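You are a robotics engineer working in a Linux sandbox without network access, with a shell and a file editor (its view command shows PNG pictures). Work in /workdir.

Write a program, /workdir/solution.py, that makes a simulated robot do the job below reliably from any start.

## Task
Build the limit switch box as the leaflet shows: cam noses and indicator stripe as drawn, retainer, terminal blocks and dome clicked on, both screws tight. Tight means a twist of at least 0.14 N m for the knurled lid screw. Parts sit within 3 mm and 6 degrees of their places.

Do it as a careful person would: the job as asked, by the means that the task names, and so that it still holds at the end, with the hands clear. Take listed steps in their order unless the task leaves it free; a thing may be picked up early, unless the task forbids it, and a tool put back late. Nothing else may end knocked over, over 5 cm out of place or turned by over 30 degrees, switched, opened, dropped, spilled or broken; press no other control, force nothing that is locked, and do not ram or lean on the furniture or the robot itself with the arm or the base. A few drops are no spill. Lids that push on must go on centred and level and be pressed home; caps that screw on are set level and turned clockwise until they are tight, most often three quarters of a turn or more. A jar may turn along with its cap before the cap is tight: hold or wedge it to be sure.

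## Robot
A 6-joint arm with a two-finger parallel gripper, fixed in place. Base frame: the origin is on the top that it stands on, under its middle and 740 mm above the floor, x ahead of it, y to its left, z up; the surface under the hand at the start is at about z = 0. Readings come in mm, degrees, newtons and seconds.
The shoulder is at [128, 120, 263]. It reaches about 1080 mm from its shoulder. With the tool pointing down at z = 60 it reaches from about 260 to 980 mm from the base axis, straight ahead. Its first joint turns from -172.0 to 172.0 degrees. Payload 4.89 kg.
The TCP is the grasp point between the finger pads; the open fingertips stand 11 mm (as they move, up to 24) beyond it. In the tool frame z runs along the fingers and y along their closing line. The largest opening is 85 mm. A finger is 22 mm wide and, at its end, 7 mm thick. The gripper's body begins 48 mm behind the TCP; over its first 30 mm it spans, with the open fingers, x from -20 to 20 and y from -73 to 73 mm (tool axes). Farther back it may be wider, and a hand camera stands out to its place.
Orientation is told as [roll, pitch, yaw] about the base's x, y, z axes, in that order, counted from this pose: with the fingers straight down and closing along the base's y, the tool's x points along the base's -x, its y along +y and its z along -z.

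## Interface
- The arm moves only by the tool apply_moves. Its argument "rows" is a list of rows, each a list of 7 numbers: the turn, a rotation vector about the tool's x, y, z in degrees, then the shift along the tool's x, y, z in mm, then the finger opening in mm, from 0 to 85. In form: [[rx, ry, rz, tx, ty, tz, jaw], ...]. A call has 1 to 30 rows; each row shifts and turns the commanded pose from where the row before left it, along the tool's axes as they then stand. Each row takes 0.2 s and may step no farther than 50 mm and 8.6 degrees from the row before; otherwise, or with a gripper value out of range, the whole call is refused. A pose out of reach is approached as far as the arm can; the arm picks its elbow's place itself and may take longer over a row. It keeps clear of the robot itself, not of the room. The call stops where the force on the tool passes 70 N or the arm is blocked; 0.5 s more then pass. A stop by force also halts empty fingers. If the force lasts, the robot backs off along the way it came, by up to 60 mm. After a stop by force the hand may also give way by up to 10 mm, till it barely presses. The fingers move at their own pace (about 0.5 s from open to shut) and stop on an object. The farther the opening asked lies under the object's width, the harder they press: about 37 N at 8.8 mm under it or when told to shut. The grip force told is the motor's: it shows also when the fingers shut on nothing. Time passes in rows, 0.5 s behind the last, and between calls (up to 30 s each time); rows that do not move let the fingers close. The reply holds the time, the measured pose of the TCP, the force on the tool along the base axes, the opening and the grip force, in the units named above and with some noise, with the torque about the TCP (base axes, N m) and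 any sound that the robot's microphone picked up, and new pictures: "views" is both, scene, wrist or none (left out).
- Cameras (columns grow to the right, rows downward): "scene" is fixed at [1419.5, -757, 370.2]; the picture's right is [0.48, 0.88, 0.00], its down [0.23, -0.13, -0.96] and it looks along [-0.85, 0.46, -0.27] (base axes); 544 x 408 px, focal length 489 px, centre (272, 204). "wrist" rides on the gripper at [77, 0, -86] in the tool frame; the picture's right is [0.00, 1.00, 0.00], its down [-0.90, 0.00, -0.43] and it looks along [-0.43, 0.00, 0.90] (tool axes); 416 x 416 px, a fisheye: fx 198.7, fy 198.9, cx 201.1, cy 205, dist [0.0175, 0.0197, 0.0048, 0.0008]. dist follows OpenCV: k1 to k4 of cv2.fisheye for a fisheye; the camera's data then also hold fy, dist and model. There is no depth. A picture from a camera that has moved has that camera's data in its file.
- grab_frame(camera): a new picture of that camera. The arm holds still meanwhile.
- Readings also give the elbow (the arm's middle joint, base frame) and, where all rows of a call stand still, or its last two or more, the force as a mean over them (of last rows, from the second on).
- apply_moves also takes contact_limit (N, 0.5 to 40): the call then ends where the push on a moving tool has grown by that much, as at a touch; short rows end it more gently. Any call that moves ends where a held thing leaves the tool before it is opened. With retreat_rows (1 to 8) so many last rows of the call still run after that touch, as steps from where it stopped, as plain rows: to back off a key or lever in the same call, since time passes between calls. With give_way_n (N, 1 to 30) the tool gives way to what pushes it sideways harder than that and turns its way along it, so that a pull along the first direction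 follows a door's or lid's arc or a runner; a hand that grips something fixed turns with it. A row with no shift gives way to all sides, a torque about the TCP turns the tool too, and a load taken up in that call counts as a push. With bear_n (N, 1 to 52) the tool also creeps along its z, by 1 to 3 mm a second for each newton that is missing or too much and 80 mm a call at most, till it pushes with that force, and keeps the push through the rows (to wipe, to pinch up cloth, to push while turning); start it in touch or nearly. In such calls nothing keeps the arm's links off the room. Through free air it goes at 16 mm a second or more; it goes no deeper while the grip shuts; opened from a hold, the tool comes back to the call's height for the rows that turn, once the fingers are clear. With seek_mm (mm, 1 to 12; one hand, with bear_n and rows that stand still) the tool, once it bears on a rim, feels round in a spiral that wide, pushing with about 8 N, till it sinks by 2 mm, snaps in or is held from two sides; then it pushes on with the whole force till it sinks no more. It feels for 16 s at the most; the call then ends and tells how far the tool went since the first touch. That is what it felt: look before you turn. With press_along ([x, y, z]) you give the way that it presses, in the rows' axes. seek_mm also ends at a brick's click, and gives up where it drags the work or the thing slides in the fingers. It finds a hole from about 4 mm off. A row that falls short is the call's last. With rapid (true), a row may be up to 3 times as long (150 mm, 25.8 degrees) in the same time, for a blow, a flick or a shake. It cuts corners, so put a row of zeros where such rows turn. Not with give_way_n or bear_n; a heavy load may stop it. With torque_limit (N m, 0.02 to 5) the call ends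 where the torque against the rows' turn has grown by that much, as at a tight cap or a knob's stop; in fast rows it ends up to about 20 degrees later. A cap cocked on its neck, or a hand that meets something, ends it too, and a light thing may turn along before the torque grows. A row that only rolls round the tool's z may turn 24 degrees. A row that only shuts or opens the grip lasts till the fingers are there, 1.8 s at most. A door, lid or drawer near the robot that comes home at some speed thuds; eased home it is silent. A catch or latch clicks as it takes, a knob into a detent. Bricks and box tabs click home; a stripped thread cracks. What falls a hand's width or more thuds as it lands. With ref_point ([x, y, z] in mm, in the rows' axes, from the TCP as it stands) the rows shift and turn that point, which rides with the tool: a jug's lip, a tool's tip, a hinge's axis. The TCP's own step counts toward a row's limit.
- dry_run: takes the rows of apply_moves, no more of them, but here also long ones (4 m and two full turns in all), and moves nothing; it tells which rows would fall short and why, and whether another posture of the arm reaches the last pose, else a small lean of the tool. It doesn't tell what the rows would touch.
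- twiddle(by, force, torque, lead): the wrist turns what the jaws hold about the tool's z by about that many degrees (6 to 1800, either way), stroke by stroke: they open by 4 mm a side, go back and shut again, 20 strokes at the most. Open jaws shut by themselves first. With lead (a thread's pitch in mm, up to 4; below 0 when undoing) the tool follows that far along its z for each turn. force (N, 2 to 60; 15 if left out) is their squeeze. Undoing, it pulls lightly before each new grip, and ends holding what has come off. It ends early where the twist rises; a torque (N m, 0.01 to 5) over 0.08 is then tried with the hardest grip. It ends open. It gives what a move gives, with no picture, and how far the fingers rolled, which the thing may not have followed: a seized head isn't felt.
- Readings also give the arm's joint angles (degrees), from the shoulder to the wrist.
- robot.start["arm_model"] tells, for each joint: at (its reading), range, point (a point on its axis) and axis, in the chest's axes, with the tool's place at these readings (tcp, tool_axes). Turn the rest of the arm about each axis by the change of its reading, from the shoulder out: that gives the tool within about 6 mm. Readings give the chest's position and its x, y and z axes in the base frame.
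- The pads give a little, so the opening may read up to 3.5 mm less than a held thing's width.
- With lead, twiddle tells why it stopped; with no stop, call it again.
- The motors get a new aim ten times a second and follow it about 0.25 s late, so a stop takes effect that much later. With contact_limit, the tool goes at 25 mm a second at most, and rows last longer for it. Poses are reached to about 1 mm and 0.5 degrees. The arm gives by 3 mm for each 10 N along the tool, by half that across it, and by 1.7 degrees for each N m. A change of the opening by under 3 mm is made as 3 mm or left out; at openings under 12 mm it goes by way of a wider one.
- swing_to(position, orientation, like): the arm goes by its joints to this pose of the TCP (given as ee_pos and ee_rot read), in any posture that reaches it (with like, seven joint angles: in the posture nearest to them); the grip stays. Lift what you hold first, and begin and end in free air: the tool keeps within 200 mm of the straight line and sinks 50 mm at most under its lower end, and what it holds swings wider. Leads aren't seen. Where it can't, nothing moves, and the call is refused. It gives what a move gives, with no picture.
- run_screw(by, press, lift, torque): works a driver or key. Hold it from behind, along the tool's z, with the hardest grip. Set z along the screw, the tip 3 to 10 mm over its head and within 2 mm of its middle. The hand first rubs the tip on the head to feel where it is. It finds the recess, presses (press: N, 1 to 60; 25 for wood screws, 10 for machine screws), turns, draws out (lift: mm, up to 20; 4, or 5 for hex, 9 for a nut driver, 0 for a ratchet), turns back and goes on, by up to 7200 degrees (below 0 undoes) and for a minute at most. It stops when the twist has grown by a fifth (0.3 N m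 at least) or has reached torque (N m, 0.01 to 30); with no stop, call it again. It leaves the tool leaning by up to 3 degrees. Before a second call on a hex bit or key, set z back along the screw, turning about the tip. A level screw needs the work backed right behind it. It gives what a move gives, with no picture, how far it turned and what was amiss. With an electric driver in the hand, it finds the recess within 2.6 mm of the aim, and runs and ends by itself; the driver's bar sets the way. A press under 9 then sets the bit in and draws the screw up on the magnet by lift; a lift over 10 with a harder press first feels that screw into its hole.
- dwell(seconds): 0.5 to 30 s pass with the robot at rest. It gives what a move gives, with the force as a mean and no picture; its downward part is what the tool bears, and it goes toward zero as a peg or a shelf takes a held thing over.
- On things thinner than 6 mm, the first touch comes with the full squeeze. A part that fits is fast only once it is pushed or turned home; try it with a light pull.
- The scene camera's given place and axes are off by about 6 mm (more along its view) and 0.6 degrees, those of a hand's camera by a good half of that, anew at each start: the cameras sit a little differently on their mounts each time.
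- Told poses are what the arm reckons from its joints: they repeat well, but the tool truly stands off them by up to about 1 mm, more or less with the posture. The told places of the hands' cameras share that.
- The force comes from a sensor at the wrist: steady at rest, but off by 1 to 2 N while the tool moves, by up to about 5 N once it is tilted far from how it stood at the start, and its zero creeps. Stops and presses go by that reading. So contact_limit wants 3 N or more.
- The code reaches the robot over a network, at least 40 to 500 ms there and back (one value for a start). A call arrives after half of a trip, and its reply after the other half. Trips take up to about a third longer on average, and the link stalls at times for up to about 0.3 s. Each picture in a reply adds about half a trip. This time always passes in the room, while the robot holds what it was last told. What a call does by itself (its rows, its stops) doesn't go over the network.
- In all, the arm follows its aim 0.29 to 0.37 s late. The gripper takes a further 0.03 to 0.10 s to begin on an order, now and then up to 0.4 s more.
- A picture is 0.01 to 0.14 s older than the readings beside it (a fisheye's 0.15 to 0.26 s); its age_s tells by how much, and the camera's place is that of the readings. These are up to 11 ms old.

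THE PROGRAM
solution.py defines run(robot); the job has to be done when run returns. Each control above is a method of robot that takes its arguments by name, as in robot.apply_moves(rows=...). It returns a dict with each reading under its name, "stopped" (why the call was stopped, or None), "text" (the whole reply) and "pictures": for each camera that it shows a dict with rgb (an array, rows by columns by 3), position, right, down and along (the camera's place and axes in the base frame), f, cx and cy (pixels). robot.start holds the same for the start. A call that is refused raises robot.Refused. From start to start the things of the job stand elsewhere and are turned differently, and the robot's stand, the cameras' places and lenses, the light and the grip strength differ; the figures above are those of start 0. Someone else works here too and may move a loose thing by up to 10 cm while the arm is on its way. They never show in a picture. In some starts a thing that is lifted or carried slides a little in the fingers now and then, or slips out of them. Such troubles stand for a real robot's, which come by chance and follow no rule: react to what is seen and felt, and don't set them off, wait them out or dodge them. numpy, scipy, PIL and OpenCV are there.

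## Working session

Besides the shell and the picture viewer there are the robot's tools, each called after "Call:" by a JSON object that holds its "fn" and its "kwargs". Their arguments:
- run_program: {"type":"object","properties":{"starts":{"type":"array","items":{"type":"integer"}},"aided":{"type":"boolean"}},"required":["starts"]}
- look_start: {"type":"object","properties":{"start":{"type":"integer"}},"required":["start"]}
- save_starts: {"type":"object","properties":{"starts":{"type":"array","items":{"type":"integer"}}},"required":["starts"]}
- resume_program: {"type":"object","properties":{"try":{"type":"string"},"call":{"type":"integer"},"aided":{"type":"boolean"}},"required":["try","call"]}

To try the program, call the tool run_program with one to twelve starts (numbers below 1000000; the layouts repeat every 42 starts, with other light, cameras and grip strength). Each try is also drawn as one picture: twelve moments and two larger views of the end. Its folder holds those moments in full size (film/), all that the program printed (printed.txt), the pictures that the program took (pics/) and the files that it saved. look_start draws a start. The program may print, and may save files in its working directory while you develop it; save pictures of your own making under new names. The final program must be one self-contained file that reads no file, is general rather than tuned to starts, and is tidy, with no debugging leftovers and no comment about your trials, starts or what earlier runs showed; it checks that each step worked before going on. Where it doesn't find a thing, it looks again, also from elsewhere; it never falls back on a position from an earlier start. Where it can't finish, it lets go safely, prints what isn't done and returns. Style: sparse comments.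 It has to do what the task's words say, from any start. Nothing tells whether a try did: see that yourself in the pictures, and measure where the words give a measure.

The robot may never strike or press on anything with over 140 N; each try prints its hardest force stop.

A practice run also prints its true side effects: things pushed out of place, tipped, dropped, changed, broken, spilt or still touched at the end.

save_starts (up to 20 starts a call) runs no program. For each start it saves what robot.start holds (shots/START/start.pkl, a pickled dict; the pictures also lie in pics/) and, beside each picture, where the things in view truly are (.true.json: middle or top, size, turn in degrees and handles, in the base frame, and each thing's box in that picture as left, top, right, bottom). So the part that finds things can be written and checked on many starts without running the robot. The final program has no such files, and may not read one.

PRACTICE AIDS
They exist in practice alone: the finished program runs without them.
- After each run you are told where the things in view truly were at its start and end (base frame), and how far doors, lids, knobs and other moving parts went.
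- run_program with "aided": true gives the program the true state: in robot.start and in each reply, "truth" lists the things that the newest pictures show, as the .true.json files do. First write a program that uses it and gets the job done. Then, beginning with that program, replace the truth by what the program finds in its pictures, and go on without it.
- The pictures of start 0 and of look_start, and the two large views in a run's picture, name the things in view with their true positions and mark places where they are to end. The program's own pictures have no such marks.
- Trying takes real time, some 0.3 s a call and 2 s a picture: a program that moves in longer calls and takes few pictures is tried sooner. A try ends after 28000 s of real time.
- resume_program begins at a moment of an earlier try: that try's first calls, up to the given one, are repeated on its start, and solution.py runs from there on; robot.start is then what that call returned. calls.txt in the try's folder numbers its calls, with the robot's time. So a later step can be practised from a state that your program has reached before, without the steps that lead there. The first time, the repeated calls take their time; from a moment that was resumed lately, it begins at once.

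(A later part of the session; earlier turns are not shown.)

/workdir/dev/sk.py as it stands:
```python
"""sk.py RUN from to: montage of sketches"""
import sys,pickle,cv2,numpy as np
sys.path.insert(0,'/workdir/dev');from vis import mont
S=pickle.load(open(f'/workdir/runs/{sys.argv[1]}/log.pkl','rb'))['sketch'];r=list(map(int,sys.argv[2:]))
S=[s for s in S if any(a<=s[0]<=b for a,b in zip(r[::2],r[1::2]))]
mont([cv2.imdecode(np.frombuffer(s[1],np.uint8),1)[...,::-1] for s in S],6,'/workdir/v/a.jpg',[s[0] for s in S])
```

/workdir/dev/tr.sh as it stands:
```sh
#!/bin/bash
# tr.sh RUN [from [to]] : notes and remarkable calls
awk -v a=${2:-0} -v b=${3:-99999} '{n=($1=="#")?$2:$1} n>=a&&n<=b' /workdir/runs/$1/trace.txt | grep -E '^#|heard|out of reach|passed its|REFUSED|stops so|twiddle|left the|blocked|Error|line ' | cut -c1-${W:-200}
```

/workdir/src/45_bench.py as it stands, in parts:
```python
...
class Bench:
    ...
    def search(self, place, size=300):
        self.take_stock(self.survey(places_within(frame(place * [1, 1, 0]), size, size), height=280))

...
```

Call:
{"fn": "run_program", "kwargs": {"starts": [34,10,20,0], "aided": true}}

```text
start 34: the program ran to its end; ended at 385 s after 179 calls; force stops 0; side effects: none; picture: runs/020_start34/film.png
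truly, at the start (base frame, mm): shaft bush middle [565.0, -491.0, 9.0], turned 49.0 degrees; cam shaft middle [665.0, -255.0, 51.0], turned 0.0 degrees; red cam middle [473.0, -299.0, 5.0], turned -150.0 degrees; cam spacer middle [647.0, -366.0, 5.0], turned -135.0 degrees; green cam middle [894.0, -409.0, 5.0], turned 97.0 degrees; microswitch middle [210.0, -302.0, 5.0], turned 165.0 degrees; microswitch middle [297.0, -631.0, 5.0], turned -13.0 degrees; switch insulator middle [323.0, -474.0, 4.0], turned 115.0 degrees; switch box lid middle [451.0, -595.0, 30.0], turned -72.0 degrees; indicator drum middle [454.0, -246.0, 8.0], turned 33.0 degrees; switch retainer middle [265.0, -556.0, 6.0], turned 27.0 degrees; grey terminal block middle [548.0, -583.0, 8.0], turned -175.0 degrees; blue terminal block middle [762.0, -87.0, 8.0], turned -85.0 degrees; yellow terminal block middle [644.0, -454.0, 8.0], turned 57.0 degrees; knurled lid screw middle [840.0, -562.0, 6.0], turned -107.0 degrees; knurled lid screw middle [693.0, -530.0, 6.0], turned -33.0 degrees
truly, at the end (base frame, mm): shaft bush middle [500.0, -370.0, 27.0], turned 109.0 degrees; cam shaft middle [501.0, -370.0, 58.0], turned 2.0 degrees; red cam middle [473.0, -299.0, 5.0], turned -150.0 degrees; cam spacer middle [647.0, -366.0, 5.0], turned -135.0 degrees; green cam middle [894.0, -409.0, 5.0], turned 97.0 degrees; microswitch middle [210.0, -302.0, 5.0], turned 165.0 degrees; microswitch middle [297.0, -631.0, 5.0], turned -13.0 degrees; switch insulator middle [323.0, -474.0, 4.0], turned 115.0 degrees; switch box lid middle [451.0, -595.0, 30.0], turned -72.0 degrees; indicator drum middle [454.0, -246.0, 8.0], turned 33.0 degrees; switch retainer middle [265.0, -556.0, 6.0], turned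 27.0 degrees; grey terminal block middle [548.0, -583.0, 8.0], turned -175.0 degrees; blue terminal block middle [762.0, -87.0, 8.0], turned -85.0 degrees; yellow terminal block middle [644.0, -454.0, 8.0], turned 57.0 degrees; knurled lid screw middle [840.0, -562.0, 6.0], turned -107.0 degrees; knurled lid screw middle [693.0, -530.0, 6.0], turned -33.0 degrees
Trouble: the red cam can't be reached.
Not fitted: red cam, spacer, green cam, microswitch, insulator, microswitch, retainer, blue terminal block, yellow terminal block, grey terminal block, lid, lid screw, lid screw, indicator drum, dome
calls 179 pics 64 real 278 cpu 36 done 2 mishaps 3

start 10: the program ran to its end; ended at 2001 s after 673 calls; force stops 0; side effects: none; picture: runs/020_start10/film.png
truly, at the start (base frame, mm): shaft bush middle [936.0, 210.0, 9.0], turned 48.0 degrees; cam shaft middle [650.0, 361.0, 51.0], turned 45.0 degrees; red cam middle [678.0, 529.0, 5.0], turned 120.0 degrees; cam spacer middle [928.0, 308.0, 5.0], turned -112.0 degrees; green cam middle [890.0, 365.0, 5.0], turned -43.0 degrees; microswitch middle [491.0, 251.0, 5.0], turned -166.0 degrees; microswitch middle [496.0, -203.0, 5.0], turned -32.0 degrees; switch insulator middle [789.0, 119.0, 4.0], turned -80.0 degrees; switch box lid middle [512.0, 9.0, 30.0], turned -10.0 degrees; indicator drum middle [820.0, 458.0, 8.0], turned -76.0 degrees; switch retainer middle [361.0, -55.0, 6.0], turned 76.0 degrees; grey terminal block middle [795.0, 243.0, 8.0], turned 59.0 degrees; blue terminal block middle [843.0, 297.0, 8.0], turned 38.0 degrees; yellow terminal block middle [767.0, 24.0, 8.0], turned 30.0 degrees; knurled lid screw middle [359.0, 207.0, 6.0], turned 101.0 degrees; knurled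 lid screw middle [698.0, 159.0, 11.0], turned -124.0 degrees
truly, at the end (base frame, mm): switch box lid middle [615.0, 163.0, 64.0], turned 45.0 degrees; indicator drum middle [615.0, 163.0, 101.0], turned -134.0 degrees; knurled lid screw middle [666.0, 214.0, 59.0], turned 117.0 degrees; knurled lid screw middle [564.0, 112.0, 59.0], turned 90.0 degrees; clear dome middle [615.0, 163.0, 102.0], turned 106.0 degrees; limit switch box leaflet middle [328.0, 350.0, 133.0], turned 45.0 degrees
The limit switch box is built.
calls 673 pics 187 real 1665 cpu 187 done 17 mishaps 2

start 20: the program ran to its end; ended at 1908 s after 696 calls; force stops 0; side effects: none; picture: runs/020_start20/film.png
truly, at the start (base frame, mm): shaft bush middle [813.0, -451.0, 9.0], turned 9.0 degrees; cam shaft middle [665.0, -205.0, 51.0], turned 0.0 degrees; red cam middle [558.0, -124.0, 5.0], turned 89.0 degrees; cam spacer middle [698.0, -303.0, 5.0], turned 75.0 degrees; green cam middle [840.0, -405.0, 5.0], turned 166.0 degrees; microswitch middle [511.0, -433.0, 5.0], turned -130.0 degrees; microswitch middle [187.0, -446.0, 5.0], turned 152.0 degrees; switch box lid middle [257.0, -278.0, 30.0], turned 31.0 degrees; indicator drum middle [704.0, -72.0, 8.0], turned 158.0 degrees; switch retainer middle [117.0, -372.0, 6.0], turned 3.0 degrees; grey terminal block middle [642.0, -504.0, 8.0], turned -178.0 degrees; blue terminal block middle [486.0, -510.0, 8.0], turned -108.0 degrees; yellow terminal block middle [842.0, -257.0, 8.0], turned 92.0 degrees; knurled lid screw middle [787.0, -306.0, 6.0], turned -161.0 degrees; knurled lid screw middle [842.0, -544.0, 6.0], turned 82.0 degrees; clear dome middle [322.0, -445.0, 13.0], turned -150.0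 degrees
truly, at the end (base frame, mm): switch box lid middle [500.0, -320.0, 64.0], turned 0.0 degrees; indicator drum middle [500.0, -320.0, 101.0], turned -180.0 degrees; knurled lid screw middle [428.0, -320.0, 59.0], turned 112.0 degrees; knurled lid screw middle [572.0, -320.0, 59.0], turned 80.0 degrees; clear dome middle [500.0, -320.0, 102.0], turned -138.0 degrees; limit switch box leaflet middle [461.0, 20.0, 133.0], turned -4.0 degrees
The limit switch box is built.
calls 696 pics 199 real 1628 cpu 174 done 17 mishaps 0

start 0: the program ran to its end; ended at 76 s after 32 calls; force stops 0; side effects: none; picture: runs/020_start0/film.png
truly, at the start (base frame, mm): shaft bush middle [542.0, -410.0, 9.0], turned 140.0 degrees; cam shaft middle [715.0, -205.0, 51.0], turned 0.0 degrees; red cam middle [772.0, -499.0, 5.0], turned 19.0 degrees; cam spacer middle [708.0, -455.0, 5.0], turned -35.0 degrees; green cam middle [745.0, -348.0, 5.0], turned 97.0 degrees; microswitch middle [595.0, -541.0, 5.0], turned 81.0 degrees; microswitch middle [474.0, -175.0, 5.0], turned 122.0 degrees; switch insulator middle [449.0, -422.0, 4.0], turned 57.0 degrees; switch box lid middle [290.0, -202.0, 30.0], turned -7.0 degrees; indicator drum middle [919.0, -429.0, 8.0], turned 111.0 degrees; switch retainer middle [311.0, -418.0, 6.0], turned -5.0 degrees; grey terminal block middle [859.0, -245.0, 8.0], turned -103.0 degrees; blue terminal block middle [913.0, -107.0, 8.0], turned 170.0 degrees; yellow terminal block middle [914.0, -56.0, 8.0], turned 177.0 degrees; knurled lid screw middle [731.0, -153.0, 6.0], turned -67.0 degrees; knurled lid screw middle [894.0, -336.0, 6.0], turned 118.0 degrees
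truly, at the end (base frame, mm): shaft bush middle [542.0, -410.0, 9.0], turned 140.0 degrees; cam shaft middle [715.0, -205.0, 51.0], turned 0.0 degrees; red cam middle [772.0, -499.0, 5.0], turned 19.0 degrees; cam spacer middle [708.0, -455.0, 5.0], turned -35.0 degrees; green cam middle [745.0, -348.0, 5.0], turned 97.0 degrees; microswitch middle [595.0, -541.0, 5.0], turned 81.0 degrees; microswitch middle [474.0, -175.0, 5.0], turned 122.0 degrees; switch insulator middle [449.0, -422.0, 4.0], turned 57.0 degrees; switch box lid middle [290.0, -202.0, 30.0], turned -7.0 degrees; indicator drum middle [919.0, -429.0, 8.0], turned 111.0 degrees; switch retainer middle [311.0, -418.0, 6.0], turned -5.0 degrees; grey terminal block middle [859.0, -245.0, 8.0], turned -103.0 degrees; blue terminal block middle [913.0, -107.0, 8.0], turned 170.0 degrees; yellow terminal block middle [914.0, -56.0, 8.0], turned 177.0 degrees; knurled lid screw middle [731.0, -153.0, 6.0], turned -67.0 degrees; knurled lid screw middle [894.0, -336.0, 6.0], turned 118.0 degrees
Trouble: the housing or the shaft's stand was not found.
Not fitted: bush, shaft, red cam, spacer, green cam, microswitch, insulator, microswitch, retainer, blue terminal block, yellow terminal block, grey terminal block, lid, lid screw, lid screw, indicator drum, dome
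calls 32 pics 14 real 64 cpu 17 done None mishaps 0
```

```bash
cd /workdir; cat > dev/brief.sh <<'E'
#!/bin/bash
# brief.sh RUN [from to]: only the unusual
awk -v a=${2:-0} -v b=${3:-99999} '{n=($1=="#")?$2:$1} n>=a&&n<=b' /workdir/runs/$1/trace.txt | python3 -c "
import sys,re
for l in sys.stdin:
    l=l.rstrip();w=l.split();show=False
    if l.startswith('#'):
        t=w[2];num=lambda s:[float(x) for x in re.findall(r'-?\d+\.?\d*',s)]
        if t in('MISHAP','drag','leaflet','box','searchbox') or t=='way' and '[]' not in l: show=True
        elif t=='found': show=float(w[-1])<.45
        elif t=='pre': show=float(w[3])<.4 or max(map(abs,num(l[l.index('['):])))>1.3
        elif t=='hold': v=num(l[l.index('['):]);show=w[3]=='1' and (float(w[4])<.35 or max(map(abs,v[:3]))>1.3 or max(map(abs,v[3:]))>3)
        elif t=='gap': show=float(w[3])>9
        elif t=='inspect': v=num(l[l.index('inspect'):]);show=v[0]<.42 or max(map(abs,v[1:3]))>1.4 or v[3]>5.2
        elif t=='drift': show=float(w[3])<.45
        elif t=='examine': show=max(float(x) for x in re.findall(r' (-?\d\.\d+)\)',l))<.42
    else: show=bool(re.search('thud|crack|out of reach|passed its|REFUSED|stops so|left the|blocked|Error|line |rose',l));l=re.sub(r' (T|g|r)=(\[[^]]*\]|\S+)','',l)
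    if show: print(l[:${W:-190}])
"
E
chmod +x dev/brief.sh; for s in 10 20; do echo == $s; dev/brief.sh 020_start$s; grep CHECKP runs/020_start$s/trace.txt | awk '{printf "%s:%s/%s ", $4,$2,$8}'; echo; done; echo == 34; dev/tr.sh 020_start34 | grep -v -E 'hold|drift|press|closed'
```

```text
== 10
# 87 hold 1 0.33 [-0.1 -0.  -0. ] [0.  0.  0.1]
# 203 gap 30.8 [0.2 0.3]
# 229 gap 23.9 [-0.3  0. ]
# 244 MISHAP the insulator does not go in
# 286 gap 13.0 [ 0.1 -0.2]
# 361 hold 1 0.33 [0.  0.1 0. ] [ 0.  -0.  -0.2]
# 496 drag [ 18. -27.   0.]
510 apply_m {n:5, j:0} t=1340.0 p=[709.4, 149.3, 48.1] F=[-0.21, 0.03, 0.21] o=16.1 stopped in row 5: the held thing left the tool; the commanded pose is now the measured one
# 510 MISHAP the lid screw has left the fingers
568 twiddle {by:1800, force:15, torque:0.21, lead:0.8} t=1607.7 p=[564.1, 112.0, 106.9] F=[0.03, -0.6, -0.2] o=26.0 fingers rolled: 440.0 | strokes: 5 | stopped: the twist at the wrist rose 
569 twiddle {by:30, force:15, torque:0.21, lead:0.8} t=1619.6 p=[564.1, 112.0, 106.8] F=[0.0, -0.54, -0.22] o=26.0 fingers rolled: 0.0 | strokes: 2 | stopped: the twist at the wrist rose to 
609 twiddle {by:1800, force:15, torque:0.21, lead:0.8} t=1830.6 p=[665.9, 213.6, 108.0] F=[-0.15, -0.4, -0.27] o=25.5 fingers rolled: 420.0 | strokes: 5 | stopped: the twist at the wrist ros
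610 twiddle {by:30, force:15, torque:0.21, lead:0.8} t=1842.7 p=[665.9, 213.7, 107.9] F=[-0.19, -0.46, 0.19] o=26.0 fingers rolled: 0.0 | strokes: 2 | stopped: the twist at the wrist rose to
0:42/87 1:77/163 2:100/198 3:124/238 4:163/314 5:186/363 6:214/431 7:271/582 8:297/647 9:334/728 10:381/824 11:432/936 12:469/1017 13:492/1064 14:574/1317 15:616/1501 16:639/1556 17:672/1664 
== 20
# 33 way [(20, 40, 5), (120, 40, 5)]
# 37 leaflet 2 0.5 [-4.  -8.6 -0.5] -0.7
# 40 leaflet held 2.6 [-0.   1.   1.7]
# 50 leaflet 2 0.59 [ 0.6 -1.6 -0.5] 0.1
# 132 hold 1 0.33 [-0.1 -0.2 -0. ] [-0.   0.   0.1]
# 492 gap 28.2 [-0.  -1.1]
# 495 gap 28.1 [-0.6  2.4]
# 498 gap 27.9 [-0.6  2.6]
# 536 hold 1 0.61 [ 0.5  1.1 -0.4] [-5.5 -0.  -5. ]
561 twiddle {by:1800, force:15, torque:0.21, lead:0.8} t=1465.4 p=[427.9, -319.7, 107.1] F=[0.26, -0.3, 0.34] o=26.1 fingers rolled: 442.0 | strokes: 5 | stopped: the twist at the wrist rose
562 twiddle {by:30, force:15, torque:0.21, lead:0.8} t=1476.6 p=[427.8, -319.7, 107.2] F=[0.17, 0.0, 0.17] o=25.7 fingers rolled: 0.0 | strokes: 2 | stopped: the twist at the wrist rose to t
# 591 hold 1 0.52 [ 0.1  0.8 -0. ] [-4.9 -0.  -4.4]
616 twiddle {by:1800, force:15, torque:0.21, lead:0.8} t=1702.8 p=[572.0, -319.8, 107.0] F=[0.0, -0.19, 0.3] o=26.1 fingers rolled: 324.0 | strokes: 4 | stopped: the twist at the wrist rose 
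617 twiddle {by:30, force:15, torque:0.21, lead:0.8} t=1714.8 p=[572.0, -319.6, 107.0] F=[0.07, -0.27, 0.06] o=26.1 fingers rolled: 0.0 | strokes: 2 | stopped: the twist at the wrist rose to
# 683 leaflet 2 0.66 [-0.7 -2.1 -2.1] -0.2
# 686 leaflet held 2.6 [0.6 1.1 2.3]
# 695 leaflet 2 0.69 [-2.6  0.8 -1.1] -0.5
0:87/152 1:122/217 2:145/248 3:168/285 4:191/331 5:214/381 6:237/426 7:274/497 8:297/544 9:330/606 10:377/683 11:439/799 12:477/879 13:512/1052 14:567/1252 15:623/1441 16:646/1499 17:679/1603 
== 34
# 33 way [(20, 0, 5), (180, 0, 5)]
# 37 leaflet 2 0.46 [ 3.8 -5.9 -2.8] -0.1
# 40 leaflet held 2.9 [-0.5  1.1  0.4]
# 50 leaflet 2 0.42 [ 0.2 -0.2 -1.1] 0.9
# 90 way []
# 90 CHECKPOINT 0 t 202.5 real 147 cpu 22
# 94 examine [ 563.8 -493.8   12. ] {bush:(0.72 0.72), yellow t:(0.22 0.22), indicato:(0.18 0.18)}
# 94 found bush [ 564.9 -490.8   -0.6] 2 0 0.72
# 94 fitting 0 0 0 35
# 96 pre 0.75 0.72 [0.  0.1 0.2]
# 105 gap 6.5 [ 0.5 -0.3]
# 113 inspect bush 0.77 [ 0.6 -0.6  3.9] [-0.4  0.2 -0. ]
# 125 inspect bush 0.75 [ 0.5 -0.6 -0.5] [-0.5 -0.2 -0. ]
# 125 CHECKPOINT 1 t 273.9 real 208 cpu 27
# 129 examine [ 655.3 -255.8   49.3] {shaft:(0.6 0.6)}
# 129 found shaft [ 664.9 -254.9    3.3] -2 0 0.6
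# 129 fitting 0 0 0 23
# 131 pre 0.54 0.6 [ 0.  -0.1 -0. ]
# 140 gap -0.6 [ 0.4 -0.1]
# 148 inspect shaft 0.5 [ 1.1 -0.4 -1.5] [-0.2 -0.1  0.5]
# 148 CHECKPOINT 2 t 314.5 real 235 cpu 29
# 152 examine [ 458.8 -307.5   12. ] {red cam:(0.7 0.7)}
# 152 found red cam [ 470.8 -300.7   -0.9] 29 0 0.7
# 152 way []
# 152 MISHAP the red cam can't be reached
# 152 way []
# 156 examine [ 473.1 -299.4    3.6] {red cam:(0.74 0.74)}
# 156 found red cam [ 470.8 -300.7   -0.3] 30 0 0.74
# 156 way []
# 156 MISHAP the red cam can't be reached
# 156 way []
# 160 examine [ 473.1 -299.4    4.2] {red cam:(0.75 0.75)}
# 160 found red cam [ 470.8 -300.7   -0.4] 30 0 0.75
# 160 way []
# 160 MISHAP the red cam can't be reached
# 160 way []
# 165 leaflet 2 0.65 [ 0.2 -1.1 -1.5] -0.1
# 168 leaflet held 2.9 [-0.5  0.7  1.1]
# 178 leaflet 2 0.69 [ 2.3  1.4 -0.9] 0.1
```

```bash
cd /workdir && cat > dev/calls.sh <<'E'
#!/bin/bash
awk -v a=$2 -v b=$3 '{n=($1=="#")?$2:$1} n>=a&&n<=b' /workdir/runs/$1/trace.txt | grep -v ' pic ' | sed -E 's/apply_m //; s/ T=\[[^]]*\]//; s/; the commanded pose is now the measured one//; s/the tool went since the first touch/went/; s/it sank and bears again, or is held from two sides/SANK/; s/, /,/g' | cut -c1-${W:-230}
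E
chmod +x dev/calls.sh; dev/calls.sh 020_start10 223 262; echo; dev/calls.sh 020_start10 495 512; echo; dev/calls.sh 020_start10 560 574
```

```text
223 {n:3,j:0} t=579.4 p=[788.7,118.6,25.0] r=[-0.2,0.3,-80.2] F=[0.09,0.6,0.94] o=34.1 g=48.4 
# 223 closed 33.9 34.1 48.4
# 224 hold 1 0.8 [0.7 0.1 0. ] [-0. -0.  0.]
225 {n:5,j:0} t=582.2 p=[788.6,118.6,64.6] r=[-0.2,0.3,-80.2] F=[0.13,0.36,0.13] o=34.1 g=48.3 
226 {n:23,j:0} t=588.0 p=[587.1,134.7,100.5] r=[-0.2,0.2,45.0] F=[0.42,0.49,0.19] o=34.1 g=49.0 
# 227 hold 1 0.55 [ 0.3 -0.1  0. ] [-0.  -0.   0.3]
# 227 hold 29 0.62 [0.5 0.  0. ] [0.  0.1 0. ]
# 227 drift 0.68 [ 0.2 -0.1 -0. ] 0.02
228 {n:4,j:0} t=590.7 p=[587.2,134.9,95.6] r=[-0.2,0.2,45.0] F=[0.11,0.39,0.45] o=34.1 g=48.3 
229 {contact_limit:5,n:8,j:0} t=592.3 p=[586.8,134.8,93.5] r=[-0.1,0.3,45.0] F=[0.0,0.4,0.9] o=34.1 g=48.6 stopped in row 3: touch
# 229 gap 23.9 [-0.3  0. ]
230 {bear_n:10,seek_mm:3,n:3,j:0} t=596.1 p=[586.5,134.6,71.3] r=[-0.1,0.2,44.9] F=[-1.01,0.38,5.0] o=34.1 g=49.0 went: [-0.1,0.0,-22.1] | stopped in row 3: SANK
231 {bear_n:2,n:4,j:0} t=598.0 p=[586.6,134.6,71.3] r=[-0.1,0.2,44.9] F=[0.02,0.53,1.65] o=34.1 g=48.7 
232 {contact_limit:5,n:2,j:0} t=599.5 p=[586.6,134.6,71.3] r=[-0.1,0.2,44.9] F=[0.2,0.6,1.4] o=34.1 g=48.4 stopped in row 2: touch
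# 232 gap 1.7 [-0.5 -0.2]
233 {bear_n:10,seek_mm:3,n:3,j:0} t=604.9 p=[586.3,134.0,71.2] r=[0.0,0.0,44.9] F=[-1.05,0.46,8.45] o=34.1 g=48.5 went: [-0.4,-0.6,0.0] | stopped in row 3: SANK
234 {bear_n:2,n:4,j:0} t=606.8 p=[586.2,134.0,71.2] r=[-0.1,0.0,44.9] F=[0.05,0.48,2.53] o=34.1 g=48.4 
235 {contact_limit:5,n:2,j:0} t=608.3 p=[586.3,134.0,71.2] r=[0.0,0.0,44.9] F=[0.4,0.3,1.1] o=34.1 g=48.7 stopped in row 2: touch
# 235 gap 1.6 [-0.8 -0.8]
236 {bear_n:8,n:16,j:0} t=612.6 p=[586.8,134.1,71.1] r=[0.0,-0.1,44.9] F=[0.9,-0.1,7.7] o=34.1 g=48.9 
237 {bear_n:2,n:4,j:0} t=614.6 p=[586.2,134.3,71.1] r=[0.0,-0.1,44.9] F=[0.95,0.56,2.65] o=34.1 g=48.1 
238 {contact_limit:5,n:2,j:0} t=616.0 p=[586.3,134.2,71.1] r=[0.0,-0.1,44.8] F=[0.4,0.7,0.9] o=34.1 g=48.8 stopped in row 2: touch
# 238 gap 1.5 [-0.8 -0.6]
239 {bear_n:10,seek_mm:5,n:3,j:0} t=622.0 p=[586.2,134.9,71.1] r=[-0.5,0.2,45.8] F=[-0.37,0.38,8.18] o=34.1 g=48.5 went: [-0.3,0.6,0.1] | stopped in row 3: SANK
240 {bear_n:2,n:4,j:0} t=624.0 p=[586.2,134.9,71.1] r=[-0.4,0.1,45.7] F=[0.39,0.04,2.01] o=34.1 g=48.1 
241 {contact_limit:5,n:2,j:0} t=625.5 p=[586.2,134.9,71.1] r=[-0.4,0.1,45.7] F=[0.5,0.5,1.3] o=34.1 g=48.9 stopped in row 2: touch
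# 241 gap 1.5 [-0.9  0.1]
242 {bear_n:8,n:16,j:0} t=629.8 p=[586.7,135.0,70.2] r=[-0.4,0.0,45.9] F=[1.2,-0.3,7.3] o=34.3 g=49.2 
243 {bear_n:2,n:4,j:0} t=631.7 p=[586.6,135.0,70.3] r=[-0.4,-0.1,45.8] F=[2.5,-0.04,3.28] o=34.3 g=49.1 
244 {n:5,j:0} t=633.8 p=[585.8,134.8,102.3] r=[-0.4,0.0,45.7] F=[0.01,0.57,0.43] o=34.3 g=49.1 
# 244 MISHAP the insulator does not go in
245 {n:14,j:0} t=637.8 p=[505.3,-187.0,57.6] r=[-0.2,0.1,-0.1] F=[0.34,0.5,0.5] o=34.3 g=48.7 
246 {contact_limit:4,n:8,j:0} t=640.7 p=[505.4,-187.4,25.3] r=[-0.2,0.1,-0.1] F=[0.3,0.9,1.2] o=34.3 g=48.8 stopped in row 8: touch
247 {n:3,j:44} t=642.6 p=[505.3,-187.4,25.2] r=[-0.2,0.1,-0.1] F=[0.06,0.97,0.7] o=44.4 g=0.0 
248 {n:5,j:44} t=644.7 p=[505.2,-187.5,70.1] r=[-0.2,0.1,-0.1] F=[-0.19,0.79,0.49] o=44.4 g=0.1 
249 {n:6,j:85} t=647.4 p=[540.5,-187.1,83.6] r=[0.0,-14.8,-0.2] F=[0.04,-0.28,1.18] o=85.1 g=0.1 
251 {n:19,j:85} t=653.0 p=[487.0,-156.1,83.2] r=[0.1,-14.9,120.0] F=[0.58,1.36,0.32] o=85.1 g=0.1 
# 252 examine [ 504.8 -187.5    4.3] {insulato:(0.72 0.72)}
# 252 found insulator [ 504.8 -187.7   -0.2] -2 0 0.72
# 252 fitting 2 0 0 48
253 {n:20,j:48} t=661.0 p=[505.1,-187.4,65.0] r=[-0.1,0.3,-2.5] F=[0.27,0.68,0.67] o=48.4 g=0.0 
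# 254 pre 0.83 0.72 [-0.  -0.1 -0. ]
255 {n:4,j:48} t=663.7 p=[504.9,-187.3,52.7] r=[-0.1,0.3,-2.5] F=[0.25,0.81,0.68] o=48.4 g=0.1 
256 {contact_limit:6,n:8,j:48} t=666.4 p=[504.9,-187.3,24.6] r=[-0.1,0.3,-2.5] F=[0.11,0.55,0.82] o=48.4 g=0.1 
257 {n:3,j:0} t=668.3 p=[505.0,-187.4,24.7] r=[-0.1,0.3,-2.5] F=[-0.03,0.47,0.94] o=34.1 g=48.5 
# 257 closed 33.9 34.1 48.5
# 258 hold 1 0.8 [-0.2 -0.3  0. ] [ 0.  -0.   0.3]
259 {n:5,j:0} t=671.1 p=[504.8,-187.6,64.4] r=[-0.1,0.3,-2.5] F=[0.09,0.96,0.73] o=34.1 g=48.6 
260 {n:14,j:0} t=675.1 p=[586.5,134.9,99.3] r=[0.0,0.5,45.2] F=[0.05,0.82,0.59] o=34.1 g=48.6 
# 261 hold 1 0.68 [-0. -0.  0.] [ 0.   0.  -0.3]
# 261 hold 29 0.68 [-0. -0.  0.] [-0.   0.3  0. ]
# 261 drift 0.68 [ 0.1 -0.1  0.4] -0.01
262 {n:4,j:0} t=677.7 p=[586.5,134.9,95.5] r=[0.0,0.5,45.2] F=[0.04,0.68,0.59] o=34.1 g=48.9 

495 {n:23,j:85} t=1287.8 p=[677.5,156.2,97.6] r=[0.0,-30.2,159.8] F=[0.36,1.56,-0.47] o=85.1 g=0.1 
# 496 examine [691.2 151.2  12. ] {shaft:(0.34 0.34),insulato:(0.35 0.35),grey ter:(0.32 0.32),lid scre:(0.67 0.67),dome:(0.35 0.35)}
# 496 found lid screw [717.1 186.5  14.1] -37 94 0.67
# 496 way []
# 496 drag [ 18. -27.   0.]
497 {n:11,j:0} t=1303.8 p=[686.9,134.0,84.0] r=[0.2,-15.2,119.7] F=[0.21,0.57,-0.14] o=0.0 g=33.4 
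498 {contact_limit:4,n:9,j:0} t=1306.7 p=[687.1,133.8,41.5] r=[0.2,-15.2,119.7] F=[-0.1,0.9,0.4] o=0.0 g=33.4 
499 {bear_n:5,n:13,j:0} t=1310.5 p=[704.5,107.1,35.5] r=[0.2,-15.2,119.7] F=[0.1,1.0,0.0] o=0.0 g=33.8 
500 {n:5,j:0} t=1312.7 p=[704.3,107.2,75.4] r=[0.2,-15.2,119.7] F=[-0.14,0.68,-0.02] o=0.0 g=33.5 
501 {n:15,j:85} t=1317.2 p=[738.0,163.4,90.4] r=[-0.1,-15.0,40.0] F=[-0.21,-0.54,0.93] o=85.1 g=0.0 
503 {n:19,j:85} t=1322.8 p=[717.0,104.8,90.5] r=[0.0,-14.9,-80.1] F=[0.29,-0.31,0.1] o=85.1 g=0.2 
# 504 examine [710.5 140.1  11.5] {lid scre:(0.65 0.65)}
# 504 found lid screw [731.  175.3   1.8] -40 83 0.65
# 504 staging 262 0 0 81
505 {n:10,j:81} t=1331.0 p=[708.8,149.3,57.9] r=[0.0,-0.1,-40.5] F=[0.08,0.16,0.13] o=81.2 g=0.1 
# 506 pre 0.41 0.65 [-0.3 -1.1  0. ]
507 {n:4,j:81} t=1333.7 p=[709.2,149.4,45.7] r=[0.0,-0.1,-40.5] F=[-0.15,0.17,0.24] o=81.2 g=0.0 
508 {contact_limit:6,n:8,j:81} t=1336.4 p=[709.1,149.4,17.4] r=[0.0,-0.1,-40.5] F=[-0.23,-0.07,0.56] o=81.2 g=0.1 
509 {n:3,j:0} t=1338.3 p=[709.1,149.4,17.6] r=[0.0,-0.1,-40.5] F=[-0.25,-0.21,0.81] o=67.5 g=48.7 
# 509 closed 67.4 67.5 48.7
510 {n:5,j:0} t=1340.0 p=[709.4,149.3,48.1] r=[0.0,-0.1,-40.5] F=[-0.21,0.03,0.21] o=16.1 g=3.4 stopped in row 5: the held thing left the tool
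# 510 MISHAP the lid screw has left the fingers
511 {n:15,j:85} t=1344.5 p=[709.0,149.1,280.1] r=[0.0,-0.2,-97.0] F=[-0.13,0.01,-0.1] o=84.7 g=0.0 

560 twiddle {by:1800,force:15,torque:0.21,lead:0.8} t=1545.5 p=[563.7,112.3,107.5] r=[1.0,0.1,-154.3] F=[-0.06,-0.46,-0.03] o=26.0 g=0.1 fingers rolled: 1010.0 | strokes: 7
561 {n:5,j:26} t=1547.6 p=[563.4,112.1,147.7] r=[1.0,0.1,-154.3] F=[-0.34,-0.44,0.06] o=26.0 g=0.1 
562 {n:21,j:85} t=1553.5 p=[597.0,99.6,137.5] r=[0.3,-14.6,-20.2] F=[-0.32,-1.25,0.36] o=85.1 g=0.0 
564 {n:19,j:85} t=1559.1 p=[558.1,146.7,137.5] r=[0.1,-15.1,99.7] F=[-0.14,-0.31,0.03] o=85.1 g=0.1 
# 565 inspect lid screw 0.55 [ 1.  -0.1  0.7] [ 0.3 -0.6 -0. ]
566 {n:22,j:27} t=1566.0 p=[563.3,111.8,134.2] r=[-0.1,0.5,-45.1] F=[-0.24,-0.24,0.21] o=26.8 g=0.1 
567 {contact_limit:5,n:7,j:27} t=1568.5 p=[563.4,112.0,108.5] r=[-0.1,0.5,-45.1] F=[-0.1,-0.4,-0.1] o=26.8 g=0.1 
568 twiddle {by:1800,force:15,torque:0.21,lead:0.8} t=1607.7 p=[564.1,112.0,106.9] r=[-0.2,0.4,-93.4] F=[0.03,-0.6,-0.2] o=26.0 g=0.1 fingers rolled: 440.0 | strokes: 5 | stopped: the twist at the wrist rose to the torque asked fo
569 twiddle {by:30,force:15,torque:0.21,lead:0.8} t=1619.6 p=[564.1,112.0,106.8] r=[-0.1,0.4,-93.8] F=[0.0,-0.54,-0.22] o=26.0 g=0.1 fingers rolled: 0.0 | strokes: 2 | stopped: the twist at the wrist rose to the torque asked for
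570 {n:5,j:26} t=1621.7 p=[564.2,112.2,147.1] r=[-0.1,0.4,-93.8] F=[-0.16,-0.36,-0.19] o=26.0 g=0.0 
571 {n:14,j:85} t=1626.1 p=[597.3,99.5,137.2] r=[0.2,-14.9,-20.0] F=[-0.39,-1.36,0.08] o=85.1 g=0.0 
573 {n:19,j:85} t=1631.7 p=[557.4,146.7,137.2] r=[0.1,-15.0,100.1] F=[0.03,-0.08,-0.39] o=85.1 g=0.1 
# 574 inspect lid screw 0.58 [ 0.5  0.4 -0.5] [ 0.7 -0.2 -0. ]
# 574 CHECKPOINT 14 t 1631.7 real 1317 cpu 156
```

```bash
cd /workdir && dev/calls.sh 020_start20 487 504; python3 dev/sk.py 020_start20 485 512 530 540 586 592
```

```text
# 487 hold 1 0.74 [ 0.4 -0.  -0.1] [ 0. -0. -0.]
488 {n:5,j:0} t=1152.9 p=[257.5,-276.5,107.1] r=[0.1,-0.2,-75.0] F=[0.05,0.07,-2.9] o=47.9 g=48.2 
489 {n:13,j:0} t=1156.4 p=[499.7,-319.2,140.7] r=[0.1,-0.5,-106.6] F=[0.21,-0.57,-3.18] o=47.9 g=48.5 
# 490 hold 1 0.74 [ 0.1 -0.  -0. ] [-0.  -0.1  0. ]
# 490 hold 29 0.75 [-0.2  0.  -0.1] [-0.  -0.4  0.1]
# 490 drift 0.55 [ 0.1  0.6 -0.2] -0.04
491 {n:4,j:0} t=1158.9 p=[499.7,-319.3,135.2] r=[0.1,-0.5,-106.6] F=[0.29,-0.22,-2.96] o=47.9 g=48.2 
492 {contact_limit:5,n:10,j:0} t=1160.6 p=[500.0,-320.0,129.0] r=[0.0,-0.5,-106.6] F=[0.0,-0.2,-1.9] o=47.9 g=47.6 stopped in row 4: touch
# 492 gap 28.2 [-0.  -1.1]
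493 {bear_n:10,seek_mm:3,n:3,j:0} t=1178.1 p=[500.0,-316.3,128.6] r=[0.4,-0.5,-107.3] F=[0.13,-0.25,4.88] o=47.9 g=48.8 went: [-0.3,3.1,-0.1]
494 {bear_n:2,n:4,j:0} t=1179.9 p=[499.7,-316.0,128.8] r=[0.0,-0.2,-106.4] F=[-0.12,-0.67,0.47] o=47.9 g=48.2 
495 {contact_limit:5,n:8,j:0} t=1181.1 p=[499.4,-316.5,128.9] r=[0.0,-0.3,-106.4] F=[0.2,-0.5,-2.1] o=47.9 g=48.4 stopped in row 2: touch
# 495 gap 28.1 [-0.6  2.4]
496 {bear_n:8,n:16,j:0} t=1185.2 p=[499.9,-316.6,128.8] r=[0.3,-0.6,-106.5] F=[-0.2,-0.5,4.3] o=47.9 g=48.5 
497 {bear_n:2,n:4,j:0} t=1187.0 p=[499.8,-316.1,128.7] r=[0.1,-0.4,-106.5] F=[0.33,-0.52,0.19] o=47.9 g=48.5 
498 {contact_limit:5,n:8,j:0} t=1188.3 p=[499.4,-316.3,128.7] r=[0.1,-0.4,-106.6] F=[-0.1,-0.4,-1.8] o=47.9 g=49.1 stopped in row 3: touch
# 498 gap 27.9 [-0.6  2.6]
499 {bear_n:10,seek_mm:5,n:3,j:0} t=1196.7 p=[502.8,-316.3,104.4] r=[0.0,-0.6,-106.6] F=[-0.18,-0.52,3.63] o=47.9 g=49.2 went: [2.3,0.0,-24.2] | stopped in row 3: SANK
500 {bear_n:2,n:4,j:0} t=1198.5 p=[502.8,-316.4,104.4] r=[0.0,-0.7,-106.6] F=[-0.11,-0.48,-0.5] o=47.9 g=47.9 
501 {contact_limit:5,n:2,j:0} t=1199.8 p=[502.7,-316.3,104.4] r=[0.0,-0.6,-106.6] F=[-0.2,-0.6,-1.5] o=47.9 g=48.6 stopped in row 2: touch
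# 501 gap 3.6 [2.7 2.6]
502 {bear_n:10,seek_mm:3,n:3,j:0} t=1214.3 p=[499.9,-318.8,100.2] r=[0.0,-0.3,-108.7] F=[-0.6,-1.33,5.09] o=47.9 g=48.1 went: [-2.8,-2.3,-4.0] | stopped in row 3: SANK
503 {bear_n:2,n:4,j:0} t=1216.1 p=[499.9,-318.7,100.2] r=[0.0,-0.3,-108.8] F=[0.61,0.0,-0.77] o=47.9 g=48.1 
504 {contact_limit:5,n:1,j:0} t=1217.4 p=[499.9,-318.6,100.2] r=[0.0,-0.3,-108.8] F=[0.3,-0.7,-1.7] o=47.9 g=48.5 stopped in row 1: touch
# 504 gap -0.6 [-0.1  0.3]
```

View /workdir/v/a.jpg

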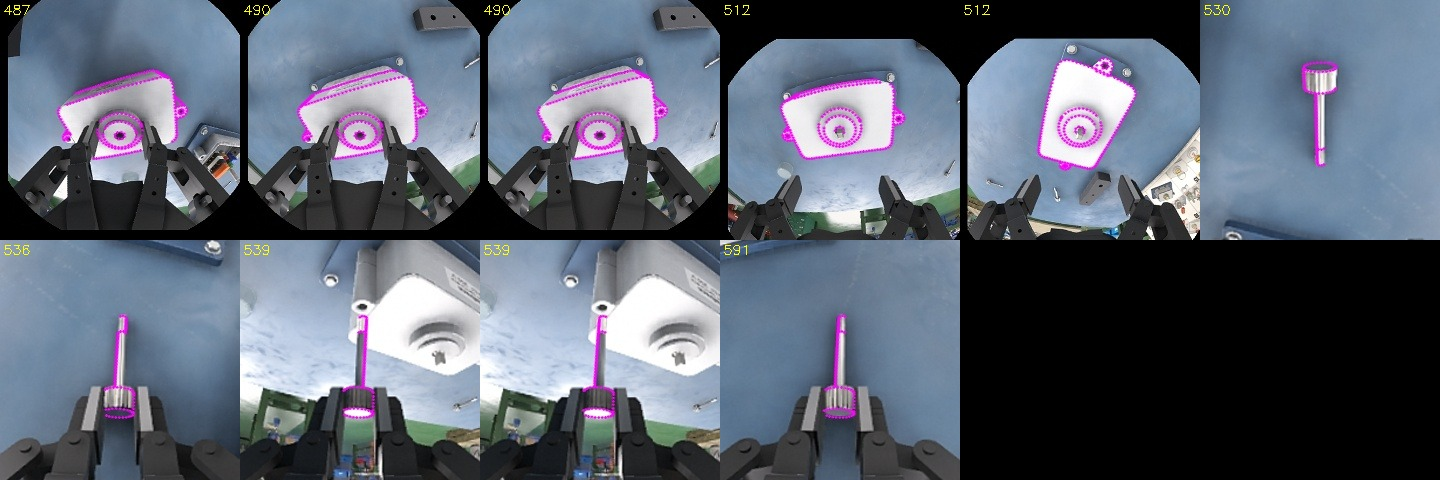

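```bash
cd /workdir; ls; wc -l src/*.py; ls runs | tail -20; ls dev
```

```text
dev
pics
runs
shots
solution.py
src
start0
v
   194 src/10_geometry.py
   117 src/12_parts.py
    93 src/13_kinds.py
    46 src/15_hand.py
   245 src/20_vision.py
   147 src/25_reach.py
    97 src/30_arm.py
   192 src/40_find.py
   301 src/45_bench.py
   226 src/50_grasp.py
    57 src/55_leaflet.py
   209 src/60_handling.py
   240 src/70_builder.py
  2164 total
010_start14
010_start16
011_start6
012_start6
013_start6
014_start6
015_start6
016_start13
016_start25
016_start3
016_start34
016_start41
016_start8
017_start9
018_start9
019_start9
020_start0
020_start10
020_start20
020_start34
ba.py
base.py
brief.sh
calls.sh
devarm.py
e1.py
e2.py
e3.py
e4.py
e4a.py
e5.py
e6.py
harness.py
joint.py
leaf.py
leaflets.pkl
lib.py
make.py
measure.py
parts0.py
plate.py
plate2.py
sk.py
sub.py
t_leaf.py
t_map.py
t_plan.py
t_read.py
t_stock.py
tr.sh
truth.py
vis.py
world.py
```

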